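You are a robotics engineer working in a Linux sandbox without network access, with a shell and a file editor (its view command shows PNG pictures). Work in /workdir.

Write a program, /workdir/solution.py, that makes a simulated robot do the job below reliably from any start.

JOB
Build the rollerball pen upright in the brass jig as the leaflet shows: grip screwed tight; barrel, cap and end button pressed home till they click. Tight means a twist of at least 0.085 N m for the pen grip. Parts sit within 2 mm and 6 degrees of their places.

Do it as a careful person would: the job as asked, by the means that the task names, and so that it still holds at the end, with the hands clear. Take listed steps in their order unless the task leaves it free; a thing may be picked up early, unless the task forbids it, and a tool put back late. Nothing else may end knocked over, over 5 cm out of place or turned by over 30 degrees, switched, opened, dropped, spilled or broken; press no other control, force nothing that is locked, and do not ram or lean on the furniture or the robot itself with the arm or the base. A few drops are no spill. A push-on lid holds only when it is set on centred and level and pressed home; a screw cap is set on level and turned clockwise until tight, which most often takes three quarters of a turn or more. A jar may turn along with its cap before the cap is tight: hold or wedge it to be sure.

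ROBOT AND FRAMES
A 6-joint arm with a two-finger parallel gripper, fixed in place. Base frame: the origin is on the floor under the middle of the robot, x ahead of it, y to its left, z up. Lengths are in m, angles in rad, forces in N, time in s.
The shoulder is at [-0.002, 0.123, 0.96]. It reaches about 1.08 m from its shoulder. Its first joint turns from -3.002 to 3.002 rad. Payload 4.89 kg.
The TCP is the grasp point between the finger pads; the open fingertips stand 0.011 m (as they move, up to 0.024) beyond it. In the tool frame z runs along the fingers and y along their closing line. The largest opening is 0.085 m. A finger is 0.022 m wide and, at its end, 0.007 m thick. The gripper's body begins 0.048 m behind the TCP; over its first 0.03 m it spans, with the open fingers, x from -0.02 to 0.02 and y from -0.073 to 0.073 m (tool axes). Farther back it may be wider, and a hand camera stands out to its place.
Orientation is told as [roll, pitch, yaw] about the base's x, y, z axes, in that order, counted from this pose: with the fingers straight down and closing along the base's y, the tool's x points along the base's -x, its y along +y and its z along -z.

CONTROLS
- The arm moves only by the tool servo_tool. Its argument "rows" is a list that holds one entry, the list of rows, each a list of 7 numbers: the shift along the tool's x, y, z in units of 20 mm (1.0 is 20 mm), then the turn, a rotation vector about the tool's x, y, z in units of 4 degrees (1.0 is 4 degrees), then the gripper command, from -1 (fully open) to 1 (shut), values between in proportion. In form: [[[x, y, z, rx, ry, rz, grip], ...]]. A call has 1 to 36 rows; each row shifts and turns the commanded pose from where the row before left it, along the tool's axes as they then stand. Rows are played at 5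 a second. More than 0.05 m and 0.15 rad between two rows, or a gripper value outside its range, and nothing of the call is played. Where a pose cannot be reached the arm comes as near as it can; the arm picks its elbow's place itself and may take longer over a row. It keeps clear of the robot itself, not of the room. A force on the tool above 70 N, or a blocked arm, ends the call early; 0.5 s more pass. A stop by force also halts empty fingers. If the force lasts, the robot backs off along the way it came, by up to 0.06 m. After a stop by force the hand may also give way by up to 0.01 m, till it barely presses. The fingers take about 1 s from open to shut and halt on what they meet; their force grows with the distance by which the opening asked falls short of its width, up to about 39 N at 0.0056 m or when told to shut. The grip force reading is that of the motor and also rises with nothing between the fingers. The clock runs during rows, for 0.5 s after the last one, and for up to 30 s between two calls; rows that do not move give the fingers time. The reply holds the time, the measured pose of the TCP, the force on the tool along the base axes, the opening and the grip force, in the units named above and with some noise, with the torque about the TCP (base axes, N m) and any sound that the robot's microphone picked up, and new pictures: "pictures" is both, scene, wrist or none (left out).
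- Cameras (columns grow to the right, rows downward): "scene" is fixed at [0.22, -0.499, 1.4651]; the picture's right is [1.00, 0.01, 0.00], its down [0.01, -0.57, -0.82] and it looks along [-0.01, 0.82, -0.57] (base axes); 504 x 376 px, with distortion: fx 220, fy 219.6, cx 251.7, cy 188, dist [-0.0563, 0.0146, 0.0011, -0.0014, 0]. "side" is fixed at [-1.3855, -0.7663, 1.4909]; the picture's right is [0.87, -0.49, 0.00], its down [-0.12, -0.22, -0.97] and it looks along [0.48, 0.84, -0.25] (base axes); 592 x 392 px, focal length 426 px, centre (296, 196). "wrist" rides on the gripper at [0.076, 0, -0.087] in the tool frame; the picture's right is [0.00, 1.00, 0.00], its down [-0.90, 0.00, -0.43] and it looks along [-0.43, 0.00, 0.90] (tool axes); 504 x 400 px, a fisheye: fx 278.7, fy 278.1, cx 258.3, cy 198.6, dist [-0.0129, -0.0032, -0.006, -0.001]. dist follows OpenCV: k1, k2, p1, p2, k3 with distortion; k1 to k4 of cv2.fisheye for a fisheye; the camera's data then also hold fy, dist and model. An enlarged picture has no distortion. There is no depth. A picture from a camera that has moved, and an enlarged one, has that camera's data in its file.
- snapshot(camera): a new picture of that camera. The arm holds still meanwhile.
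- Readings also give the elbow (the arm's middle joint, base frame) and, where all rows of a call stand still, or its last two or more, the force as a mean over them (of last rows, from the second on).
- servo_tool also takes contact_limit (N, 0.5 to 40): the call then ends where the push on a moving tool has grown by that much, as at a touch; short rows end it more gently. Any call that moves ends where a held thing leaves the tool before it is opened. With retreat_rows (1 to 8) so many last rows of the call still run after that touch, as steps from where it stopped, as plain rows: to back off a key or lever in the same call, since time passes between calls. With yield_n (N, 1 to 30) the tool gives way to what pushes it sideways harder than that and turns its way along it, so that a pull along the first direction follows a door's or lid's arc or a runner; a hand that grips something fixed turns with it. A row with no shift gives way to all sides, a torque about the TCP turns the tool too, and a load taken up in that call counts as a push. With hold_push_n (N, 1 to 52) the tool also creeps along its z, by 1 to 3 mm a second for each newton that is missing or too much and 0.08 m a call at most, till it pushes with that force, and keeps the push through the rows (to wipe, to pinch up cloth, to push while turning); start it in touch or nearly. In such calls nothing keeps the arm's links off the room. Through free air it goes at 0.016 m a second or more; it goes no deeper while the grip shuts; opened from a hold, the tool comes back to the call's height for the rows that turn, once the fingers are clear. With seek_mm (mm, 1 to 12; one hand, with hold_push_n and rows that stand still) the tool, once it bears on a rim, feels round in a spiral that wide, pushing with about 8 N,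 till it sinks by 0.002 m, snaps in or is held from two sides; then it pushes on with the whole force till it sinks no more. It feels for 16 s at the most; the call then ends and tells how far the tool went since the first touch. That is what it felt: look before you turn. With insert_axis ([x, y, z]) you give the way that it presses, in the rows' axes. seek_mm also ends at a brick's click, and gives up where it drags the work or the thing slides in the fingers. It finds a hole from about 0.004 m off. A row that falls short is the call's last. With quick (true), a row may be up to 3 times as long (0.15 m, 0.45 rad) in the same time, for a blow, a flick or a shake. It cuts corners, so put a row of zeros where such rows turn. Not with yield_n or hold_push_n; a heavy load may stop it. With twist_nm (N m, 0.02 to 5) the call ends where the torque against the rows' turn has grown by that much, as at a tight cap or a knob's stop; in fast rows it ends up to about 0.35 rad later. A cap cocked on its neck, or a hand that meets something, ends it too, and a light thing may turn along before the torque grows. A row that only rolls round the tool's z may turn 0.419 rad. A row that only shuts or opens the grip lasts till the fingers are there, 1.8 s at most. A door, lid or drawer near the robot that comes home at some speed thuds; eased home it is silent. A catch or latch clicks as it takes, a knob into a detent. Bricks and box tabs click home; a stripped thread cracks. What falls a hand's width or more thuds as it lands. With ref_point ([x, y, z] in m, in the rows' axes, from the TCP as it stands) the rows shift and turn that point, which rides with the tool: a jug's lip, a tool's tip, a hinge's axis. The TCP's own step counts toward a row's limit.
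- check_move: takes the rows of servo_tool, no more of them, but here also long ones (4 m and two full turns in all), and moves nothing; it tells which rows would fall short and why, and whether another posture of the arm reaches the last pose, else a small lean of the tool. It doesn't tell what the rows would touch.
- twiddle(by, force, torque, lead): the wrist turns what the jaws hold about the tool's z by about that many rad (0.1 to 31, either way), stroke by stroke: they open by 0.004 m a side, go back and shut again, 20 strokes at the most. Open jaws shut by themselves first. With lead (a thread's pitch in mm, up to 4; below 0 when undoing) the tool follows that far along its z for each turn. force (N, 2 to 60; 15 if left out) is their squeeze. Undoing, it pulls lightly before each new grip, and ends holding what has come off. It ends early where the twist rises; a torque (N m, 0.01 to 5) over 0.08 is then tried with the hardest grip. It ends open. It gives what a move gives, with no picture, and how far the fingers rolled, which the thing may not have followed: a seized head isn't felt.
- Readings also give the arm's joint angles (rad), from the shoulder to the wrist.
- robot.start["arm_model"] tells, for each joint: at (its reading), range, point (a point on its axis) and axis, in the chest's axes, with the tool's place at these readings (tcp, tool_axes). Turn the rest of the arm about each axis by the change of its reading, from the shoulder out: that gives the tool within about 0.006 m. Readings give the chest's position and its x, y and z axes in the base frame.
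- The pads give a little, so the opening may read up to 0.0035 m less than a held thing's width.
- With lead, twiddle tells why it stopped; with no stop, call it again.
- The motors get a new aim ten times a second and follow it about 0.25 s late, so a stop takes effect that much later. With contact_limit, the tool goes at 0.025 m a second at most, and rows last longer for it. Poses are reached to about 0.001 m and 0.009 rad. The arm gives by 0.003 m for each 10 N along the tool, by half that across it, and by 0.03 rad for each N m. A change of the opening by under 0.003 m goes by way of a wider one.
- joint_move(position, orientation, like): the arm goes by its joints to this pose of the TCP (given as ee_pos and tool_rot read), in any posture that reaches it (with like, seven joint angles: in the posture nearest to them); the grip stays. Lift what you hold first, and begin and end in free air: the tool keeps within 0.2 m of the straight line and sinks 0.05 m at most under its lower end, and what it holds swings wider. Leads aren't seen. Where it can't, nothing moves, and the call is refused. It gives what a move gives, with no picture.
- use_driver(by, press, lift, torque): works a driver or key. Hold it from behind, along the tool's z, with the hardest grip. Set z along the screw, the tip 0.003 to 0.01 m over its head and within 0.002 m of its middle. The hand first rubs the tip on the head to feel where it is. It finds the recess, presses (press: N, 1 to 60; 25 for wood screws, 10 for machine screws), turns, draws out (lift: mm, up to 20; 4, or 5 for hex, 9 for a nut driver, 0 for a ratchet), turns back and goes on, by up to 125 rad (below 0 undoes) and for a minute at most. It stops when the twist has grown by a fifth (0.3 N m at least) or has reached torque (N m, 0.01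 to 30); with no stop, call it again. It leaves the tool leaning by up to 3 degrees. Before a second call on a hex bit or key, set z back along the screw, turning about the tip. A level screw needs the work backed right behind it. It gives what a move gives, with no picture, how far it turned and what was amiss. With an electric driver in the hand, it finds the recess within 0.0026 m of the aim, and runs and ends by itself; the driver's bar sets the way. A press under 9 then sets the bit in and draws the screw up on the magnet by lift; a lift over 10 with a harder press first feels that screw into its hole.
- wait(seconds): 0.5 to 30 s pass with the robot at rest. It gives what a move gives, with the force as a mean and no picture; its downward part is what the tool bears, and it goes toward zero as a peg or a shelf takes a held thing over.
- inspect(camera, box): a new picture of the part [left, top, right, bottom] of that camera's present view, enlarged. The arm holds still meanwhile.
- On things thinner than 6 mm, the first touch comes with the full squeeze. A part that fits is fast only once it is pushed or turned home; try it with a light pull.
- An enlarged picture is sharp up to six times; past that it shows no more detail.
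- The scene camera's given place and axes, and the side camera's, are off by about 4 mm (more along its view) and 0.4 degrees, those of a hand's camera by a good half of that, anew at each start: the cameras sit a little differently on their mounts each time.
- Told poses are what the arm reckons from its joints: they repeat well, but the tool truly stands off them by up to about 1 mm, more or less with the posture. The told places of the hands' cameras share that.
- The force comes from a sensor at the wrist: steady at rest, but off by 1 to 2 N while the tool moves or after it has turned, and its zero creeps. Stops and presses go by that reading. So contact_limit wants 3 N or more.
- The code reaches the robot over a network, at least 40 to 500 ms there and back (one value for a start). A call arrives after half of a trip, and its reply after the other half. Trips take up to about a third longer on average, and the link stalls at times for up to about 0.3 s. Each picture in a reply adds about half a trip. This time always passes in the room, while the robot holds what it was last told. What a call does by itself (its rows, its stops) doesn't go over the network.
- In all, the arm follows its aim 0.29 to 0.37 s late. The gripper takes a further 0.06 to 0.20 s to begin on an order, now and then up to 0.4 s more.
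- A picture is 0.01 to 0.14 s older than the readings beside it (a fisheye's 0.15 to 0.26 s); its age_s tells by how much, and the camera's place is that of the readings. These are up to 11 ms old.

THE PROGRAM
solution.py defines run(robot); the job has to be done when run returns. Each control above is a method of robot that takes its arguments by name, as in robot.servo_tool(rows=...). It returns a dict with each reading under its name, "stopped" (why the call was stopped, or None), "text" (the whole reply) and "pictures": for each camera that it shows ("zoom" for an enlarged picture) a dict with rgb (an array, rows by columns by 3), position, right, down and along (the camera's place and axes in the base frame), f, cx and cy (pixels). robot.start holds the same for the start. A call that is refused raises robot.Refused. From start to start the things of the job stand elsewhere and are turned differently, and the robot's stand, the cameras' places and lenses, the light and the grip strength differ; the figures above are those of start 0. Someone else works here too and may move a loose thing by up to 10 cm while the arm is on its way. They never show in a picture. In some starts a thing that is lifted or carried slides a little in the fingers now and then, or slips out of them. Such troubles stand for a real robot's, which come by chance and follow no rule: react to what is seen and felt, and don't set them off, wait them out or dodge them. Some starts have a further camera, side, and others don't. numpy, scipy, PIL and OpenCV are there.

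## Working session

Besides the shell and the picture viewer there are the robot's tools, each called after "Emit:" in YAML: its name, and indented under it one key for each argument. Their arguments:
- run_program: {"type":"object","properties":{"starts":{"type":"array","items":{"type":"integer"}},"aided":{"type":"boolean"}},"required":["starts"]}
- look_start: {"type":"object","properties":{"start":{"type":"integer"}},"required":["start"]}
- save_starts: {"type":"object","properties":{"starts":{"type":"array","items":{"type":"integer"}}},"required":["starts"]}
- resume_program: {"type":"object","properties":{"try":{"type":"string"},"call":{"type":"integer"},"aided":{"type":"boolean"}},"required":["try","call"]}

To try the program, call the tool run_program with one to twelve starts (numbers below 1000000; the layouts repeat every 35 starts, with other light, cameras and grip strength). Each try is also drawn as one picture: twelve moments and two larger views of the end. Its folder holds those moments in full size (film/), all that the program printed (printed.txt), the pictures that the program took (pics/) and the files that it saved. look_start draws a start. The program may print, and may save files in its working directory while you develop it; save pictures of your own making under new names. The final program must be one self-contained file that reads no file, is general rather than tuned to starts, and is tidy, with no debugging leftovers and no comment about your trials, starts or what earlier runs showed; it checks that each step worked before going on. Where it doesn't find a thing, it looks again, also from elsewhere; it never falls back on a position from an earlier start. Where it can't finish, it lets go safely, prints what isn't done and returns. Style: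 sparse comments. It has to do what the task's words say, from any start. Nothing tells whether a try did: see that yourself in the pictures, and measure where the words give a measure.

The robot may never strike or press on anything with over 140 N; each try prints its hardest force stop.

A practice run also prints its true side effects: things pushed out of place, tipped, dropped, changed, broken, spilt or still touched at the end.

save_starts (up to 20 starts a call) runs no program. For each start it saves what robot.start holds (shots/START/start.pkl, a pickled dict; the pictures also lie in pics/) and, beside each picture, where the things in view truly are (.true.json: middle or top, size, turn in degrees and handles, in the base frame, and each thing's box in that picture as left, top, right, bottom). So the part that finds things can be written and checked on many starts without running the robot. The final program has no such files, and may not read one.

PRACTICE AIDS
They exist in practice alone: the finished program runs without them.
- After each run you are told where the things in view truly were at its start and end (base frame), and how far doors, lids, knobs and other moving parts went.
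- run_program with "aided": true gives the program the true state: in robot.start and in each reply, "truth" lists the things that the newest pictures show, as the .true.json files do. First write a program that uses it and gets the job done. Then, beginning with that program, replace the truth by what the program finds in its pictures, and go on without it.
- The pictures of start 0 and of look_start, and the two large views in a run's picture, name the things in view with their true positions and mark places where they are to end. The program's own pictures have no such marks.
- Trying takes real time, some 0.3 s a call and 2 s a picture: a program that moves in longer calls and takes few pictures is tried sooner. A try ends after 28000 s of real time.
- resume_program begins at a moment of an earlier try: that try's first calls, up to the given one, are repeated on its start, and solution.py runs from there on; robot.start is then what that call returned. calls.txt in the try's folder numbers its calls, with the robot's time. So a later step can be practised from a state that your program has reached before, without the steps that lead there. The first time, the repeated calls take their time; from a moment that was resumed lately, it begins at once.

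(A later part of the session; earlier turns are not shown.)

```bash
cd /workdir; cat src/i_job.py
```

```text
# ---------------------------------------------------------------- building the pen

TOUCH, HARD_PUSH = 3.5, 35
SNUG, TIGHT = 0.12, 0.2
CLIP_PLAY, SEAT_PLAY = 0.06, 1.9 * MM
ENTERED, CAPTURE = 2.8 * MM, 0.55 * MM    # how deep a part is surely in, and how near its hole it drops in


def pad_axes(hand):
    """Level along the pads towards the camera's side, across the pads, and up."""
    across = unit(hand.R[:, 1] * [1, 1, 0])
    return np.c_[np.cross(UP, across), across, UP] * [1, -1, 1]


def squeezed(grasp, solid):
    """The grasp once the pads have laid the part's axis between them."""
    flat = abs(grasp.axis[1]) > 0.7
    laid = unit(grasp.axis * ([0, 1, 0] if flat else [1, 0, 1]))
    grasp = turned(grasp, swing(grasp.axis, laid), (solid.min(0) + solid.max(0)) / 2)
    across = grasp(solid)[:, 1]
    return grasp.shifted(-(across.min() + across.max()) / 2 * Y)


def turned(pose, vector, pivot):
    R = turn(vector) @ pose.R
    return Pose(pose(pivot) - R @ pivot, R)


def rolled(pose, angle):
    return pose @ upright((0, 0, 0), angle)


def likeliest_hole(touches, spread):
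    """Where the hole most likely is after these touches on its rim; on a chamfer, deeper means nearer."""
    offsets = np.dstack(np.mgrid[-20:21, -20:21]) * 0.2 * MM
    away = np.linalg.norm(offsets[:, :, None] - touches[:, :2], axis=3)
    belief = (1 + np.sum((offsets / spread) ** 2, 2) / 4) ** -3 * np.prod(1 - 0.85 * np.exp(-(away / CAPTURE) ** 4), 2)
    rims = [touches[:, 2] - 0.9 * away.clip(max=chamfer) for chamfer in (0, 1.3 * MM, 2.8 * MM)]
    belief *= sum(np.prod(1 + ((rim - rim.mean(2, keepdims=True)) / (0.6 * MM)) ** 2, 2) ** -2 for rim in rims)
    return offsets.reshape(-1, 2)[blur(belief / belief.max(), 1.5).argmax()]


class Job(Bench):
    """Takes the parts one by one to the pen."""

    def __init__(self, robot):
        super().__init__(robot)
        self.detours, self.done, self.screwed, self.width = collections.Counter(), [], False, 0.0

    def best_fit(self, part, starts, views, spread, **options):
        """Fits the part from each start; a later start has to be clearly better to win."""
        others = self.things(part)
        maps, rest = [view.evidence for view in views], [view.unexplained(others) for view in views]
        fits = [refine(part.shape, start, views, spread, others, **options) for start in starts]
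        gloss = 0.4 if part is self.held else 0.0    # a held part mirrors the fingers, so its colours count less
        fits = [(pose, support * (gloss + (1 - gloss) * likeness(part, pose, views, maps, rest, others)))
                for pose, support in fits]
        return max([(fits[0][0], 1.15 * fits[0][1]), *fits[1:]], key=lambda fit: fit[1])

    def rested(self, part, pose):
        """The pose with the part's lowest point on the floor under it."""
        floors = np.r_[self.floors(pose(part.middle), part), self.jig.p[2] + part.slots[:, 2]]
        gap = min(floors - pose(part.shape.corners)[:, 2].min(), key=abs)
        return pose.shifted(gap * UP) if abs(gap) < 4 * MM else pose

    def approach(self, part):
        """Brings the open hand over the part and makes sure that it is still there."""
        doubted, stuck, held_at = None, False, part.zone.mean() * UP
        for _ in range(7):
            seen = self.rested(part, self.loose[part])
            plan = Planner(self, part).plan(seen, choosy=self.detours[part] < 3)
            if not plan:
                if stuck:
                    self.nudge(*Planner(self, part).nudge(seen))
                self.find_again(part, seen.p)
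                stuck = True
                continue
            self.arm.grip(plan.opening)
            self.travel(plan.hand)
            views = [self.look(seen(held_at), max(0.025, 0.4 * part.length))]
            starts = [rolled(seen, angle) for angle in ((0, -0.35, 0.35) if part is BARREL else (0,))]
            if part.slender and abs(seen.axis[2]) < 0.5:
                starts += [turned(seen, UP * by, part.mark) for by in (-0.16, -0.08, 0.08, 0.16)]
            pose, quality = self.best_fit(part, starts, views, [1.5 * MM, 1.5 * MM, 0, 0.01, 0.01, 0.04], pivot=held_at)
            shift = pose(held_at) - seen(held_at)
            if quality > 0.5 * SURE:
                self.loose[part] = pose
                if np.linalg.norm(shift) < 2.5 * MM and angle_between(pose, seen) < 0.2:
                    return plan._replace(hand=plan.hand.shifted(shift))
            elif doubted and np.linalg.norm(doubted.p - seen.p) < 2 * MM:
                return plan
            else:
                doubted = seen
                self.find_again(part, seen.p)
        raise Trouble(f"the {part.name} cannot be taken where it was seen")

    def nudge(self, hand, stroke):
        arm = self.arm
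        arm.grip(0.0)
        self.travel(hand)
        if not arm.descend(arm.pose.p[2] - hand.p[2], TOUCH):
            arm.play(line(arm.aim, arm.aim.shifted(stroke), 3 * MM, 1), contact_limit=TOUCH)
            arm.move(arm.aim.shifted(-3 * MM * unit(stroke)))
        self.travel(arm.aim)

    def pick(self, part, plan):
        arm = self.arm
        self.missed.append(plan.hand)
        arm.centre(np.zeros(3), plan.hand.p)
        arm.descend(arm.pose.p[2] - plan.hand.p[2], 5, 5 * MM, 1.2 * MM)
        if arm.pose.p[2] > plan.hand.p[2] + 2 * MM:
            raise Trouble("the fingers met something")
        grasps = [squeezed(arm.pose.inverse() @ self.loose[part], plan.solid)]
        if part.period and abs(grasps[0].axis[1]) < 0.7:
            on_flats = rolled(grasps[0], wrap(bearing(grasps[0].R[1]), part.period))
            grasps += [squeezed(rolled(on_flats, angle), plan.solid) for angle in (0, np.pi / 6)[:1 + (part is BARREL)]]
        arm.grip(0.0)
        misses = [abs(np.ptp(grasp(plan.solid)[:, 1]) - arm.opening - 0.4 * MM) for grasp in grasps]
        if not arm.holding or (plan.direct and min(misses) > min(3.5 * MM, part.girth / 2)):
            raise Trouble(f"the fingers missed the {part.name}")
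        self.held, self.width, self.grasp = part, arm.opening, grasps[np.argmin([misses[0] + 0.5 * MM, *misses[1:]])]
        del self.loose[part], self.missed[-1]

    def carried(self):
        return self.arm.pose @ self.grasp

    def let_go(self, opening, places):
        """Eases off, opens, and notes where the part was left."""
        arm = self.arm
        if arm.pose.p[2] > arm.aim.p[2] + 1.2 * MM:
            arm.rise(arm.pose.p[2] - arm.aim.p[2])
        places[self.held], self.held = self.carried(), None
        arm.grip(opening)
        self.travel(arm.aim)

    def put_down(self, goal, opening):
        part, arm = self.held, self.arm
        self.travel(goal)
        arm.descend(arm.pose.p[2] - goal.p[2] + 1.5 * MM, TOUCH)
        self.let_go(opening, self.loose)
        self.detours[part] += 1

    def pen_top(self):
        tops = [pose.p[2] + part.length for part, pose in self.built.items()]
        return max(tops, default=self.jig.p[2] + BARREL.mouth)

    def fit_grasp(self, views, better):
        """Where the held part is: as it was picked, unless a slide in the fingers fits so many times better."""
        part, hand = self.held, self.arm.pose
        axes, pivot = pad_axes(hand), part.zone.mean() * UP
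        (along, across, _), (tilt, roll) = axes.T, (0.02, 0.08) if part is CLIP else (0.006, 0.005)
        starts = [self.carried()]
        if part.period:
            starts += [hand @ squeezed(rolled(self.grasp, k * part.period / 4), part.shape.corners)
                       for k in (-2, -1, 1, 2)]
        firm = self.best_fit(part, starts, views, [0.8 * MM, 0.8 * MM, 0.5 * MM, tilt, 0.015, roll],
                             axes=axes, pivot=pivot)
        guess = Pose(starts[0].p, firm[0].R)
        starts += [guess.shifted(by * MM * way) for way in (UP, along) for by in (-9, -6, -3, 3, 6)]
        starts += [guess.shifted(-by * UP) for by in np.arange(min(SLIDE, part.length / 2), 10 * MM, -3 * MM)]
        starts += [turned(guess, across * by, pivot) for by in (-0.3, -0.2, -0.1, -0.05, 0.05, 0.1, 0.2, 0.3)]
        for _ in range(2):
            slid = self.best_fit(part, starts, views, [3 * MM, 0.8 * MM, 4 * MM, 3 * tilt, 0.06, 2 * roll],
                                 axes=axes, pivot=pivot, reach=2 * MM)
            starts = [slid[0]]
        return slid if slid[1] > better * firm[1] + 0.04 else firm

    def measure_grasp(self, doubtful):
        part, guess, narrower = self.held, self.carried(), self.width - self.arm.opening
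        corners = part.shape.corners
        views = [self.look(guess((corners.min(0) + corners.max(0)) / 2), 0.016 + 0.5 * np.ptp(corners[:, 2]))]
        if part.slender:
            views.append(self.look(guess.p, 0.025))
        pose, quality = self.fit_grasp(views, 1.2 if doubtful or narrower > 2.5 * MM else 2.0)
        if quality > 0.8 * SURE:
            self.grasp = self.arm.pose.inverse() @ pose
        elif abs(narrower) > 1 * MM or quality < 0.4 * SURE:
            raise Trouble(f"the {part.name} is no longer seen between the pads")

    def measure_pen(self, part):
        """The pen has play in the jig: sees where its axis is at the part's mouth."""
        base, mouth = part.base, self.jig.p + part.mouth * UP
        shape, pose = (base.shape, self.built[base]) if base else (JIG, self.jig)
        others = [thing for thing in self.things() if thing[0] is not shape]
        if self.held:
            others.append((self.held.shape, self.carried()))
        play, views = 0.009 if base else 0, [self.look(mouth - 4 * MM * UP, 0.025)]
        fit, support = refine(shape, pose, views, [0.6 * MM, 0.6 * MM, 0.4 * MM, play, play, 0.03], others,
                              pivot=pose.local(self.jig.p + 0.03 * UP))
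        return np.r_[fit(pose.local(mouth))[:2], mouth[2]] if support > 0.25 else mouth

    def line_up(self, opening, again):
        """Measures part and pen from one place, then holds the part just over its mouth; gives the mouth."""
        part, arm = self.held, self.arm
        for _ in range(3):
            cost, hand = Planner(self, part).seat(self.grasp, opening)
            if not np.isfinite(cost):
                raise Trouble(f"the {part.name} is held badly")
            seated = hand @ self.grasp
            self.travel(hand.shifted((self.pen_top() + 10 * MM - seated.p[2]) * UP - STAND_OFF * pad_axes(hand)[:, 0]))
            self.measure_grasp(again)
            if angle_between(self.carried(), seated) < 0.08:
                break
        mouth, now = self.measure_pen(part), self.carried()
        beside = mouth + 2.5 * MM * seated.R[:, 0] * (part is CLIP)
        height = max(now.p[2], self.pen_top() + 4 * MM + SLIDE - part.shape.corners[:, 2].min())
        over = Pose([*beside[:2], height], seated.R) @ self.grasp.inverse()
        arm.move(arm.aim.shifted((height - now.p[2]) * UP), over, step=0.012)
        arm.centre(self.grasp.p, beside)
        arm.descend(self.carried().p[2] - mouth[2] - 4 * MM, TOUCH, 3 * MM, 1.5 * MM)
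        return mouth

    def feel_in(self, mouth):
        """Lowers the held part onto its mouth, and hops about on the rim till it goes in."""
        part, arm, axes, touches = self.held, self.arm, pad_axes(self.arm.pose), np.zeros((0, 3))
        sight = (mouth - (arm.pose @ self.eye.mount).p) @ axes
        spread = np.hypot(0.6, [min(1.5, 0.6 * abs(sight[0] / sight[2])), 0]) * MM
        deep, goal, rim = 1.2 * MM if part is GRIP else ENTERED, mouth, 0.0
        for _ in range(12):
            arm.centre(self.grasp.p, goal)
            met = arm.descend(self.carried().p[2] - mouth[2] + 5 * MM, max(TOUCH, 0.3 * part.click), 12 * MM)
            if not arm.holding:
                raise Trouble(f"the {part.name} slipped out")
            touch = (self.carried().p - mouth) @ axes
            entered = not met or touch[2] < max(-deep, min(1.8 * MM - deep, rim - 1 * MM - 0.6 * deep))
            entered |= part is GRIP and len(touches) > 3 and touch[2] < 0.6 * MM    # the refill holds it in place
            if entered or touch[2] > 9 * MM:
                break
            touches = np.r_[touches, [touch]]
            goal, rim = mouth + axes[:, :2] @ likeliest_hole(touches, spread), np.percentile(touches[:, 2], 75)
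            arm.rise(2.5 * MM)
        if len(touches) > 1 and touch[2] < rim - 1 * MM:
            self.grasp = arm.pose.inverse() @ self.carried().shifted(-rim * UP)
        return entered

    def push_home(self):
        """Tells whether the held part went down to its seat, or so near it that it can be let go."""
        part, arm = self.held, self.arm
        seat, force = self.jig.p[2] + part.seat, part.click or TOUCH + 1
        beyond = force * GIVE + 1.5 * MM
        arm.descend(self.carried().p[2] - seat + beyond, force, beyond + 5 * MM, (0.6 + 0.02 * force) * MM)
        near = 8 * MM if part is GRIP else min((part.mouth - part.seat) / 2, 14 * MM)
        return arm.clicked or self.carried().p[2] - seat < near

    def insert(self, opening):
        if not any(self.feel_in(self.line_up(opening, again)) and self.push_home() for again in range(3)):
            raise Trouble(f"the {self.held.name} does not go in")
        self.let_go(opening, self.built)

    def see_on_pen(self, part, sure=SURE):
        """Looks at the part from the side; gives its height over its seat, or None if it is not on the pen."""
        left = self.built[part]
        yaw = left.yaw if part is CLIP else self.jig.yaw
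        seat = upright(self.jig.p + part.seat * UP, yaw)
        top = seat((part.length - min(part.length / 2, 12 * MM)) * UP)
        rises = np.arange(0, min(part.mouth - part.seat + 3 * MM, 0.016), 3 * MM)
        views, middle, front = [], top - 8 * MM * UP * (part is CLIP), level(yaw) * (part is CLIP)
        for least in (1.5 * sure, sure):
            for _ in range(2):
                views += self.look_anew(middle, 0.03, 0.2, views, part, tilt=0.95, gaze=0.35, front=front)
            if not views:
                raise Trouble("there is no way to look at the pen")
            starts = [seat.shifted(rise * UP) for rise in rises]
            if part is CLIP:
                starts += [rolled(seat, angle) for angle in np.arange(1, 21) * 0.3]
            spread = [1.5 * MM, 1.5 * MM, 2 * MM, 0.01, 0.01, 0.15 if part is CLIP else 0.03]
            pose, quality = self.best_fit(part, starts, views, spread, pivot=seat.local(top))
            if quality > least and np.linalg.norm((pose(seat.local(top)) - top)[:2]) < 5 * MM:
                self.built[part] = upright([*self.jig.p[:2], pose.p[2]], pose.yaw)
                return pose.p[2] - seat.p[2]
        return None

    def straddle(self, part, height, headings=HEADINGS):
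        """Lowers the open upright hand round the pen till the fingertips are at this height."""
        arm = self.arm
        hand = self.fingers_down(self.jig.p + height * UP, part.girth, headings)
        arm.grip(part.girth + 10 * MM)
        self.travel(hand)
        arm.centre(np.zeros(3), self.measure_pen(part))
        if arm.descend(arm.pose.p[2] - hand.p[2], 5, 4 * MM, 1 * MM):
            raise Trouble("the fingers met the pen")

    def screw(self):
        arm = self.arm
        self.straddle(GRIP, GRIP.seat + 5.5 * MM)
        if self.screwed:    # tight and yet too high: the barrel has come up in the jig
            arm.grip(0.0)
            arm.descend(3 * MM + BARREL.click * GIVE, BARREL.click)
        stopped = next(filter(None, (arm.twiddle(12.0, SNUG) for _ in range(4))), "")
        self.screwed = "torque asked" in stopped
        for _ in range(2 * self.screwed):
            arm.twiddle(0.8, TIGHT)
        self.travel(arm.aim)

    def clip_askew(self):
        return abs(wrap(self.built[CLIP].yaw - self.jig.yaw)) > CLIP_PLAY

    def turn_clip(self):
        arm, yaw = self.arm, self.built[CLIP].yaw
        by, ahead = np.clip(wrap(self.jig.yaw - yaw), -2, 2), bearing(self.jig.p - SHOULDER)
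        heading = ahead + wrap(yaw + by / 2 - ahead, np.pi) - by / 2
        self.straddle(CLIP, CLIP.seat - 0.5 * MM, [heading])
        arm.grip(0.0)
        if arm.opening > CLIP.girth - 2.5 * MM:
            arm.move(Pose(arm.aim.p, turn(UP * by) @ arm.aim.R), turn_step=0.08)
            self.built[CLIP] = rolled(self.built[CLIP], by)
        arm.grip(CLIP.girth + 10 * MM)
        self.travel(arm.aim)

    def secure(self, part):
        """Checks the part on the pen, and does the next thing that it lacks; tells whether it lacked nothing."""
        high, left = self.see_on_pen(part), self.built[part]
        if high is None:
            with contextlib.suppress(Trouble):
                self.find_again(part, self.jig.p)
                return False
            self.built[part] = left
            high = self.see_on_pen(part, SURE / 2)
        if high is None:
            del self.built[part]
            raise Trouble(f"the {part.name} is neither on the pen nor anywhere else")
        if part is GRIP and (high > SEAT_PLAY or not self.screwed):
            self.screw()
        elif part.click and (high > SEAT_PLAY or not self.arm.clicked):
            self.press_on(self.fingers_down(self.built[part](part.length * UP), 0.0), HARD_PUSH)
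            self.arm.clicked = True
            self.travel(self.arm.aim)
        elif high > SEAT_PLAY:
            self.loose[part] = self.built.pop(part)
        elif part is CLIP and self.clip_askew():
            self.turn_clip()
        else:
            self.built[part] = upright(self.jig.p + part.seat * UP, self.built[part].yaw)
            return True
        return False

    def empty_hand(self):
        """Lays down what is still held, opens and withdraws."""
        arm = self.arm
        if self.held and arm.holding:
            opening = max(arm.opening, self.width) + 7 * MM
            lean = np.arccos(-arm.pose.axis[2].clip(-1, 1)) * np.sign(-arm.pose.R[2, 0])
            ways = list(Planner(self, self.held).set_down(self.grasp, opening, lean))
            if ways:
                self.put_down(min(ways, key=lambda way: way[1])[0], opening)
        elif self.held:
            last = self.carried()
            if np.linalg.norm((last.p - self.jig.p)[:2]) < 4 * MM:
                self.built[self.held] = last
            else:
                self.loose[self.held] = upright([*last.p[:2], self.jig.p[2]])
            self.held = None
        if not self.held:
            arm.grip(max(arm.opening + 6 * MM, 0.02))
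        self.travel(arm.aim)

    def mount(self, part):
        lost, troubles = False, 0
        for _ in range(24):
            try:
                if lost:
                    self.empty_hand()
                    if part not in self.built:
                        self.find_again(part, self.loose.get(part, self.jig).p)
                    lost = False
                if part not in self.built:
                    plan, self.arm.clicked = self.approach(part), False
                    self.pick(part, plan)
                    if plan.direct:
                        self.insert(plan.opening)
                    else:
                        self.put_down(plan.goal, plan.opening)
                        lost = True
                elif self.secure(part):
                    return
            except (Trouble, self.robot.Refused) as trouble:
                print(f"{part.name}: {trouble}")
                lost, troubles = True, troubles + (3 if self.missing() else 1)
                if troubles > 7:
                    break
        raise Trouble(f"the {part.name} could not be mounted")

    def check_clip(self):
        """Putting the button on can turn the clip."""
        self.done.remove(CLIP)
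        for sure in np.linspace(SURE, SURE / 2, 5):
            if self.see_on_pen(CLIP, sure) is None:
                continue
            if not self.clip_askew():
                return self.done.append(CLIP)
            with contextlib.suppress(Trouble):
                self.turn_clip()
        raise Trouble("the clip is not seen to point along the jig")

    def build(self):
        for _ in range(3):
            try:
                self.survey()
                break
            except (Trouble, self.robot.Refused) as trouble:
                print(f"survey: {trouble}")
        else:
            raise Trouble("the bench could not be surveyed")
        for part in PARTS:
            self.mount(part)
            self.done.append(part)
        self.check_clip()

    def withdraw(self):
        if self.jig:
            self.empty_hand()
            self.arm.rise(0.05, 0.025)


def run(robot):
    job = Job(robot)
    try:
        job.build()
    except Exception as trouble:
        print(f"Stopped: {trouble}. Not done:", ", ".join(part.name for part in PARTS if part not in job.done))
    with contextlib.suppress(Trouble, robot.Refused):
        job.withdraw()
```

Emit:
run_program:
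  starts: [327,328,329,330,331,332]

```text
start 327: the program ran to its end; ended at 977 s after 362 calls; force stops 0; side effects: none; picture: runs/060_start327/film.png
truly, at the start (base frame, m): ink refill middle [0.658, 0.422, 0.967], turned -157.0 degrees; pocket clip middle [0.553, 0.184, 0.925], turned -60.0 degrees; pen barrel middle [0.768, 0.469, 0.955], turned -157.0 degrees; pen grip middle [0.588, 0.453, 0.915], turned 166.0 degrees; pen cap middle [0.516, 0.226, 0.946], turned 12.0 degrees; end button middle [0.456, 0.122, 0.907], turned -145.0 degrees
truly, at the end (base frame, m): ink refill middle [0.66, 0.322, 0.977], turned 173.0 degrees; trim ring middle [0.66, 0.322, 1.002], turned -146.0 degrees; pocket clip middle [0.659, 0.322, 1.035], turned -135.0 degrees; pen barrel middle [0.661, 0.322, 0.961], turned -139.0 degrees; pen cap middle [0.661, 0.322, 1.033], turned 13.0 degrees; end button middle [0.66, 0.322, 1.061], turned 164.0 degrees; leaflet middle [0.823, 0.165, 1.033], turned -137.0 degrees; peg board middle [0.546, 0.194, 0.934], turned -123.0 degrees; pen parts block middle [0.713, 0.446, 0.922], turned -157.0 degrees; top drawer middle [0.654, 0.336, 0.779], slid to 0.0 (shut 0.0, open 0.475)
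truly, parts that move: top drawer slides from 0 (shut) to 475 (open) mm: 0 at the start, 0 to 0 on the way, 0 at the end; second drawer slides from 0 (shut) to 475 (open) mm: 0 at the start, 0 to 0 on the way, 0 at the end
refill: a move ended early (stopped in row 1: the held thing left the tool; the commanded pose is now the measured one)

start 328: the program ran to its end; ended at 947 s after 375 calls; force stops 0; side effects: none; picture: runs/060_start328/film.png
truly, at the start (base frame, m): ink refill middle [0.67, 0.261, 0.967], turned -129.0 degrees; trim ring middle [0.708, 0.308, 0.94], turned -129.0 degrees; pocket clip middle [0.535, -0.032, 0.926], turned -26.0 degrees; pen barrel middle [0.745, 0.355, 0.955], turned -129.0 degrees; pen grip middle [0.493, 0.01, 0.933], turned 141.0 degrees; pen cap middle [0.568, 0.201, 0.928], turned 78.0 degrees; end button middle [0.675, 0.082, 0.907], turned 6.0 degrees; peg board middle [0.562, 0.016, 0.934], turned -128.0 degrees
truly, at the end (base frame, m): ink refill middle [0.696, 0.146, 0.977], turned -144.0 degrees; trim ring middle [0.696, 0.146, 1.002], turned -101.0 degrees; pocket clip middle [0.695, 0.146, 1.035], turned -134.0 degrees; pen barrel middle [0.696, 0.146, 0.961], turned -136.0 degrees; pen cap middle [0.696, 0.147, 1.033], turned 80.0 degrees; end button middle [0.696, 0.147, 1.061], turned -43.0 degrees; peg board middle [0.562, 0.016, 0.934], turned -128.0 degrees; pen parts block middle [0.708, 0.308, 0.922], turned -129.0 degrees; leaflet middle [0.885, 0.045, 1.033], turned -137.0 degrees; top drawer middle [0.689, 0.159, 0.779], slid to 0.0 (shut 0.0, open 0.475)
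truly, parts that move: top drawer slides from 0 (shut) to 475 (open) mm: 0 at the start, 0 to 0 on the way, 0 at the end; second drawer slides from 0 (shut) to 475 (open) mm: 0 at the start, 0 to 0 on the way, 0 at the end; third drawer slides from 0 (shut) to 475 (open) mm: 0 at the start, 0 to 0 on the way, 0 at the end
clip: a move ended early (stopped in row 21: the held thing left the tool; the commanded pose is now the measured one)

start 329: the program ran to its end; ended at 1089 s after 460 calls; force stops 0; side effects: none; picture: runs/060_start329/film.png
truly, at the start (base frame, m): ink refill middle [0.672, 0.474, 0.967], turned -106.0 degrees; trim ring middle [0.688, 0.532, 0.94], turned -106.0 degrees; pocket clip middle [0.54, 0.175, 0.926], turned 12.0 degrees; pen barrel middle [0.705, 0.59, 0.955], turned -106.0 degrees; pen grip middle [0.58, 0.3, 0.933], turned 89.0 degrees; pen cap middle [0.592, 0.357, 0.928], turned 18.0 degrees; end button middle [0.38, 0.245, 0.907], turned 126.0 degrees; peg board middle [0.536, 0.217, 0.934], turned -143.0 degrees
truly, at the end (base frame, m): ink refill middle [0.661, 0.322, 0.977], turned -119.0 degrees; trim ring middle [0.661, 0.322, 1.002], turned 119.0 degrees; pocket clip middle [0.66, 0.321, 1.035], turned -135.0 degrees; pen barrel middle [0.661, 0.322, 0.961], turned -139.0 degrees; pen cap middle [0.661, 0.322, 1.033], turned 36.0 degrees; end button middle [0.661, 0.322, 1.061], turned 129.0 degrees; peg board middle [0.536, 0.217, 0.934], turned -143.0 degrees; leaflet middle [0.855, 0.229, 1.033], turned -136.0 degrees; pen parts block middle [0.688, 0.532, 0.922], turned -106.0 degrees; top drawer middle [0.654, 0.336, 0.779], slid to 0.0 (shut 0.0, open 0.475)
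truly, parts that move: top drawer slides from 0 (shut) to 475 (open) mm: 0 at the start, 0 to 0 on the way, 0 at the end; second drawer slides from 0 (shut) to 475 (open) mm: 0 at the start, 0 to 0 on the way, 0 at the end; third drawer slides from 0 (shut) to 475 (open) mm: 0 at the start, 0 to 0 on the way, 0 at the end
barrel: a move ended early (stopped in row 8: the held thing left the tool; the commanded pose is now the measured one)
trim ring: the trim ring is no longer seen between the pads
trim ring: the trim ring is no longer seen between the pads
clip: a move ended early (stopped in row 17: the held thing left the tool; the commanded pose is now the measured one)

start 330: the program ran to its end; ended at 996 s after 399 calls; force stops 0; side effects: none; picture: runs/060_start330/film.png
truly, at the start (base frame, m): ink refill middle [0.784, 0.418, 0.967], turned -152.0 degrees; pocket clip middle [0.544, 0.176, 0.925], turned 27.0 degrees; pen barrel middle [0.89, 0.473, 0.955], turned -152.0 degrees; pen grip middle [0.457, 0.315, 0.915], turned 180.0 degrees; pen cap middle [0.639, 0.335, 0.94], turned -56.0 degrees; end button middle [0.465, 0.274, 0.907], turned -28.0 degrees; peg board middle [0.536, 0.206, 0.934], turned -137.0 degrees
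truly, at the end (base frame, m): trim ring middle [0.661, 0.322, 1.002], turned -154.0 degrees; pocket clip middle [0.66, 0.322, 1.035], turned -137.0 degrees; pen barrel middle [0.661, 0.322, 0.961], turned -137.0 degrees; pen cap middle [0.661, 0.322, 1.033], turned -15.0 degrees; end button middle [0.661, 0.322, 1.061], turned 118.0 degrees; peg board middle [0.536, 0.206, 0.934], turned -137.0 degrees; leaflet middle [0.79, 0.145, 1.033], turned -137.0 degrees; pen parts block middle [0.837, 0.445, 0.922], turned -152.0 degrees; top drawer middle [0.654, 0.336, 0.779], slid to 0.0 (shut 0.0, open 0.475)
truly, parts that move: top drawer slides from 0 (shut) to 475 (open) mm: 0 at the start, 0 to 0 on the way, 0 at the end; second drawer slides from 0 (shut) to 475 (open) mm: 0 at the start, 0 to 0 on the way, 0 at the end
end button: a move ended early (stopped in row 20: the held thing left the tool; the commanded pose is now the measured one)

start 331: the program ran to its end; ended at 841 s after 332 calls; force stops 0; side effects: none; picture: runs/060_start331/film.png
truly, at the start (base frame, m): ink refill middle [0.767, 0.371, 0.967], turned -145.0 degrees; pocket clip middle [0.475, 0.164, 0.925], turned 27.0 degrees; pen barrel middle [0.865, 0.441, 0.955], turned -145.0 degrees; pen grip middle [0.658, 0.312, 0.915], turned 58.0 degrees; pen cap middle [0.694, 0.083, 0.928], turned -155.0 degrees; end button middle [0.761, 0.167, 0.907], turned 142.0 degrees
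truly, at the end (base frame, m): ink refill middle [0.696, 0.215, 0.977], turned -148.0 degrees; trim ring middle [0.695, 0.215, 1.002], turned -134.0 degrees; pocket clip middle [0.695, 0.214, 1.035], turned -136.0 degrees; pen barrel middle [0.696, 0.215, 0.961], turned -136.0 degrees; pen cap middle [0.696, 0.215, 1.033], turned -153.0 degrees; end button middle [0.695, 0.215, 1.061], turned 147.0 degrees; peg board middle [0.532, 0.166, 0.934], turned -152.0 degrees; leaflet middle [0.818, 0.009, 1.033], turned -132.0 degrees; pen parts block middle [0.816, 0.406, 0.922], turned -145.0 degrees; top drawer middle [0.69, 0.23, 0.779], slid to 0.0 (shut 0.0, open 0.475)
truly, parts that move: top drawer slides from 0 (shut) to 475 (open) mm: 0 at the start, 0 to 0 on the way, 0 at the end; second drawer slides from 0 (shut) to 475 (open) mm: 0 at the start, 0 to 0 on the way, 0 at the end; third drawer slides from 0 (shut) to 475 (open) mm: 0 at the start, 0 to 0 on the way, 0 at the end

start 332: the program ran to its end; ended at 907 s after 360 calls; force stops 0; side effects: none; picture: runs/060_start332/film.png
truly, at the start (base frame, m): ink refill middle [0.694, 0.429, 0.967], turned -134.0 degrees; pocket clip middle [0.423, 0.19, 0.925], turned 51.0 degrees; pen barrel middle [0.776, 0.516, 0.955], turned -134.0 degrees; pen grip middle [0.576, 0.412, 0.915], turned 137.0 degrees; pen cap middle [0.546, 0.353, 0.928], turned 121.0 degrees; end button middle [0.59, 0.457, 0.907], turned -77.0 degrees; peg board middle [0.439, 0.261, 0.934], turned -98.0 degrees
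truly, at the end (base frame, m): ink refill middle [0.625, 0.287, 0.977], turned -153.0 degrees; trim ring middle [0.626, 0.287, 1.002], turned 171.0 degrees; pocket clip middle [0.625, 0.286, 1.035], turned -135.0 degrees; pen barrel middle [0.626, 0.287, 0.961], turned -140.0 degrees; pen cap middle [0.626, 0.287, 1.033], turned 105.0 degrees; end button middle [0.626, 0.287, 1.061], turned -97.0 degrees; leaflet middle [0.774, 0.231, 1.033], turned -134.0 degrees; peg board middle [0.439, 0.261, 0.934], turned -98.0 degrees; pen parts block middle [0.735, 0.472, 0.922], turned -134.0 degrees; top drawer middle [0.619, 0.301, 0.779], slid to 0.0 (shut 0.0, open 0.475)
truly, parts that move: top drawer slides from 0 (shut) to 475 (open) mm: 0 at the start, 0 to 0 on the way, 0 at the end; second drawer slides from 0 (shut) to 475 (open) mm: 0 at the start, 0 to 0 on the way, 0 at the end
clip: a move ended early (stopped in row 13: the held thing left the tool; the commanded pose is now the measured one)
```

View /workdir/runs/060_start329/film.png

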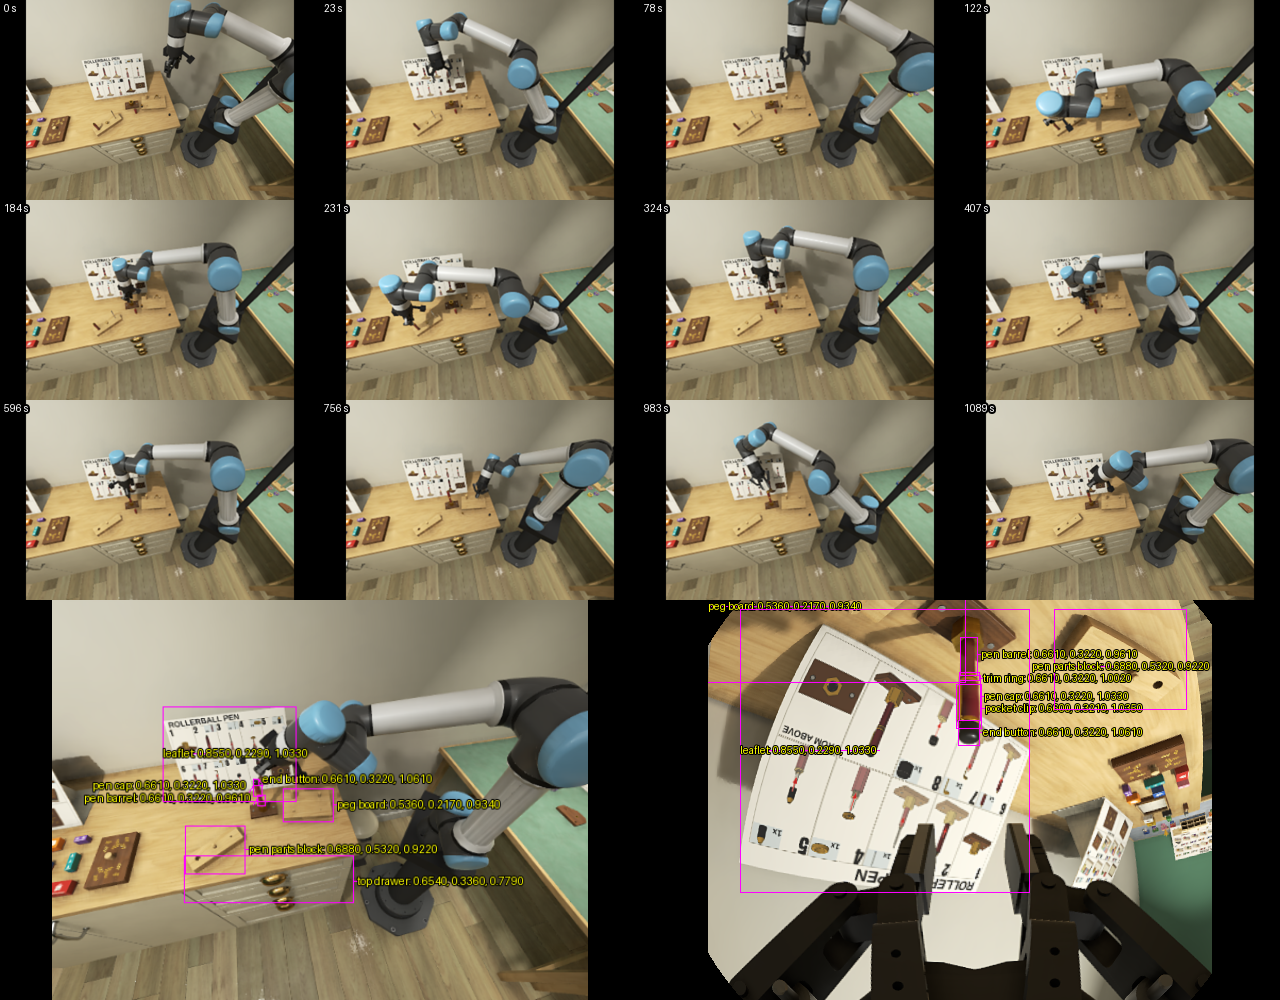

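```bash
cd /workdir; ls runs/060_start329; head -5 runs/060_start329/calls.txt; for s in 327 328 329 330 332; do echo == $s; grep -n -B3 -A2 -i "left the tool" runs/060_start$s/calls.txt | cut -c1-260; done; for s in 327 328 329 330 331 332; do echo == $s; grep -i "twiddle" runs/060_start$s/calls.txt | cut -c1-260; done
```

```text
calls.txt
film
film.png
pics
printed.txt
solution.py
1 1.6 s servo_tool
2 3.9 s servo_tool
3 4.0 s inspect
4 4.3 s inspect
5 5.7 s servo_tool
== 327
== 328
== 329
== 330
== 332
== 327
215 557.1 s twiddle
216 603.7 s twiddle
217 616.2 s twiddle
218 629.0 s twiddle
== 328
201 494.7 s twiddle
202 539.7 s twiddle
203 552.0 s twiddle
204 564.3 s twiddle
== 329
247 595.9 s twiddle
248 642.3 s twiddle
249 655.5 s twiddle
250 668.0 s twiddle
== 330
198 479.1 s twiddle
199 526.0 s twiddle
200 539.0 s twiddle
201 551.4 s twiddle
== 331
194 500.9 s twiddle
195 538.7 s twiddle
196 551.8 s twiddle
197 564.9 s twiddle
== 332
194 475.5 s twiddle
195 521.2 s twiddle
196 533.7 s twiddle
197 549.0 s twiddle
```

```bash
cd /workdir; ls runs/060_start329/pics | head -200 | tr '\n' ' '; echo; sed -n 100,200p runs/060_start329/calls.txt | tr '\n' ';'; cat runs/060_start329/printed.txt
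```

```text
000_scene.json 000_scene.png 000_side.json 000_side.png 000_wrist.json 000_wrist.png 003_zoom.json 003_zoom.png 004_zoom.json 004_zoom.png 007_zoom.json 007_zoom.png 009_zoom.json 009_zoom.png 010_zoom.json 010_zoom.png 014_zoom.json 014_zoom.png 017_zoom.json 017_zoom.png 019_zoom.json 019_zoom.png 022_zoom.json 022_zoom.png 024_zoom.json 024_zoom.png 027_zoom.json 027_zoom.png 029_zoom.json 029_zoom.png 032_zoom.json 032_zoom.png 034_zoom.json 034_zoom.png 037_zoom.json 037_zoom.png 039_zoom.json 039_zoom.png 042_zoom.json 042_zoom.png 044_zoom.json 044_zoom.png 047_zoom.json 047_zoom.png 049_zoom.json 049_zoom.png 052_zoom.json 052_zoom.png 055_zoom.json 055_zoom.png 057_zoom.json 057_zoom.png 060_zoom.json 060_zoom.png 062_zoom.json 062_zoom.png 065_zoom.json 065_zoom.png 067_zoom.json 067_zoom.png 070_zoom.json 070_zoom.png 072_zoom.json 072_zoom.png 075_zoom.json 075_zoom.png 077_zoom.json 077_zoom.png 080_zoom.json 080_zoom.png 082_zoom.json 082_zoom.png 085_zoom.json 085_zoom.png 087_zoom.json 087_zoom.png 097_zoom.json 097_zoom.png 099_zoom.json 099_zoom.png 102_zoom.json 102_zoom.png 105_zoom.json 105_zoom.png 117_zoom.json 117_zoom.png 119_zoom.json 119_zoom.png 123_zoom.json 123_zoom.png 132_zoom.json 132_zoom.png 133_zoom.json 133_zoom.png 134_zoom.json 134_zoom.png 151_zoom.json 151_zoom.png 153_zoom.json 153_zoom.png 157_zoom.json 157_zoom.png 165_zoom.json 165_zoom.png 166_zoom.json 166_zoom.png 167_zoom.json 167_zoom.png 182_zoom.json 182_zoom.png 185_zoom.json 185_zoom.png 188_zoom.json 188_zoom.png 196_zoom.json 196_zoom.png 200_zoom.json 200_zoom.png 204_zoom.json 204_zoom.png 207_zoom.json 207_zoom.png 216_zoom.json 216_zoom.png 220_zoom.json 220_zoom.png 222_zoom.json 222_zoom.png 226_zoom.json 226_zoom.png 235_zoom.json 235_zoom.png 236_zoom.json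 236_zoom.png 245_zoom.json 245_zoom.png 248_zoom.json 248_zoom.png 251_zoom.json 251_zoom.png 259_zoom.json 259_zoom.png 260_zoom.json 260_zoom.png 275_zoom.json 275_zoom.png 277_zoom.json 277_zoom.png 281_zoom.json 281_zoom.png 295_zoom.json 295_zoom.png 298_zoom.json 298_zoom.png 301_zoom.json 301_zoom.png 310_zoom.json 310_zoom.png 311_zoom.json 311_zoom.png 323_zoom.json 323_zoom.png 325_zoom.json 325_zoom.png 328_zoom.json 328_zoom.png 341_zoom.json 341_zoom.png 343_zoom.json 343_zoom.png 345_zoom.json 345_zoom.png 347_zoom.json 347_zoom.png 349_zoom.json 349_zoom.png 351_zoom.json 351_zoom.png 354_zoom.json 354_zoom.png 356_zoom.json 356_zoom.png 358_zoom.json 358_zoom.png 360_zoom.json 360_zoom.png 363_zoom.json 363_zoom.png 370_zoom.json 370_zoom.png 373_zoom.json 373_zoom.png 374_zoom.json 374_zoom.png 434_zoom.json 434_zoom.png 435_zoom.json 435_zoom.png 456_zoom.json 456_zoom.png 
100 232.7 s servo_tool;101 234.1 s servo_tool;102 235.5 s servo_tool;103 239.3 s servo_tool;104 240.9 s servo_tool;105 243.3 s servo_tool;106 246.9 s servo_tool;107 247.1 s inspect;108 247.3 s inspect;109 251.5 s inspect;110 253.7 s servo_tool;111 255.1 s servo_tool;112 256.5 s servo_tool;113 257.9 s servo_tool;114 260.7 s servo_tool;115 262.1 s servo_tool;116 263.5 s servo_tool;117 267.1 s servo_tool;118 271.9 s servo_tool;119 273.3 s servo_tool;120 275.4 s servo_tool;121 277.4 s servo_tool;122 278.8 s servo_tool;123 280.8 s servo_tool;124 280.9 s inspect;125 285.1 s servo_tool;126 285.3 s inspect;127 287.9 s servo_tool;128 291.5 s servo_tool;129 291.7 s inspect;130 293.2 s servo_tool;131 294.6 s servo_tool;132 298.6 s servo_tool;133 300.4 s servo_tool;134 302.9 s servo_tool;135 305.7 s servo_tool;136 305.8 s inspect;137 306.1 s inspect;138 308.6 s inspect;139 310.9 s servo_tool;140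 312.4 s servo_tool;141 313.8 s servo_tool;142 316.2 s servo_tool;143 317.6 s servo_tool;144 319.0 s servo_tool;145 320.4 s servo_tool;146 324.4 s servo_tool;147 331.6 s servo_tool;148 333.7 s servo_tool;149 335.9 s servo_tool;150 337.3 s servo_tool;151 339.5 s servo_tool;152 339.7 s inspect;153 343.8 s servo_tool;154 344.0 s inspect;155 346.2 s servo_tool;156 350.0 s servo_tool;157 350.1 s inspect;158 351.7 s servo_tool;159 353.1 s servo_tool;160 355.9 s servo_tool;161 357.7 s servo_tool;162 359.8 s servo_tool;163 363.0 s servo_tool;164 363.1 s inspect;165 365.1 s servo_tool;166 366.5 s servo_tool;167 371.9 s servo_tool;168 372.1 s inspect;169 380.3 s servo_tool;170 382.9 s servo_tool;171 383.1 s inspect;172 390.9 s servo_tool;173 397.8 s servo_tool;174 397.9 s inspect;175 399.5 s servo_tool;176 400.9 s servo_tool;177 402.3 s servo_tool;178 406.9 s servo_tool;179 408.7 s servo_tool;180 412.4 s servo_tool;181 414.8 s servo_tool;182 414.9 s inspect;183 416.9 s servo_tool;184 418.3 s servo_tool;185 422.1 s servo_tool;186 422.3 s inspect;187 426.8 s servo_tool;188 427.0 s inspect;189 434.9 s servo_tool;190 441.4 s servo_tool;191 441.5 s inspect;192 443.0 s servo_tool;193 444.4 s servo_tool;194 445.8 s servo_tool;195 452.2 s servo_tool;196 453.9 s servo_tool;197 457.1 s servo_tool;198 459.5 s servo_tool;199 459.6 s inspect;200 460.8 s inspect;barrel: a move ended early (stopped in row 8: the held thing left the tool; the commanded pose is now the measured one)
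trim ring: the trim ring is no longer seen between the pads
trim ring: the trim ring is no longer seen between the pads
clip: a move ended early (stopped in row 17: the held thing left the tool; the commanded pose is now the measured one)
```

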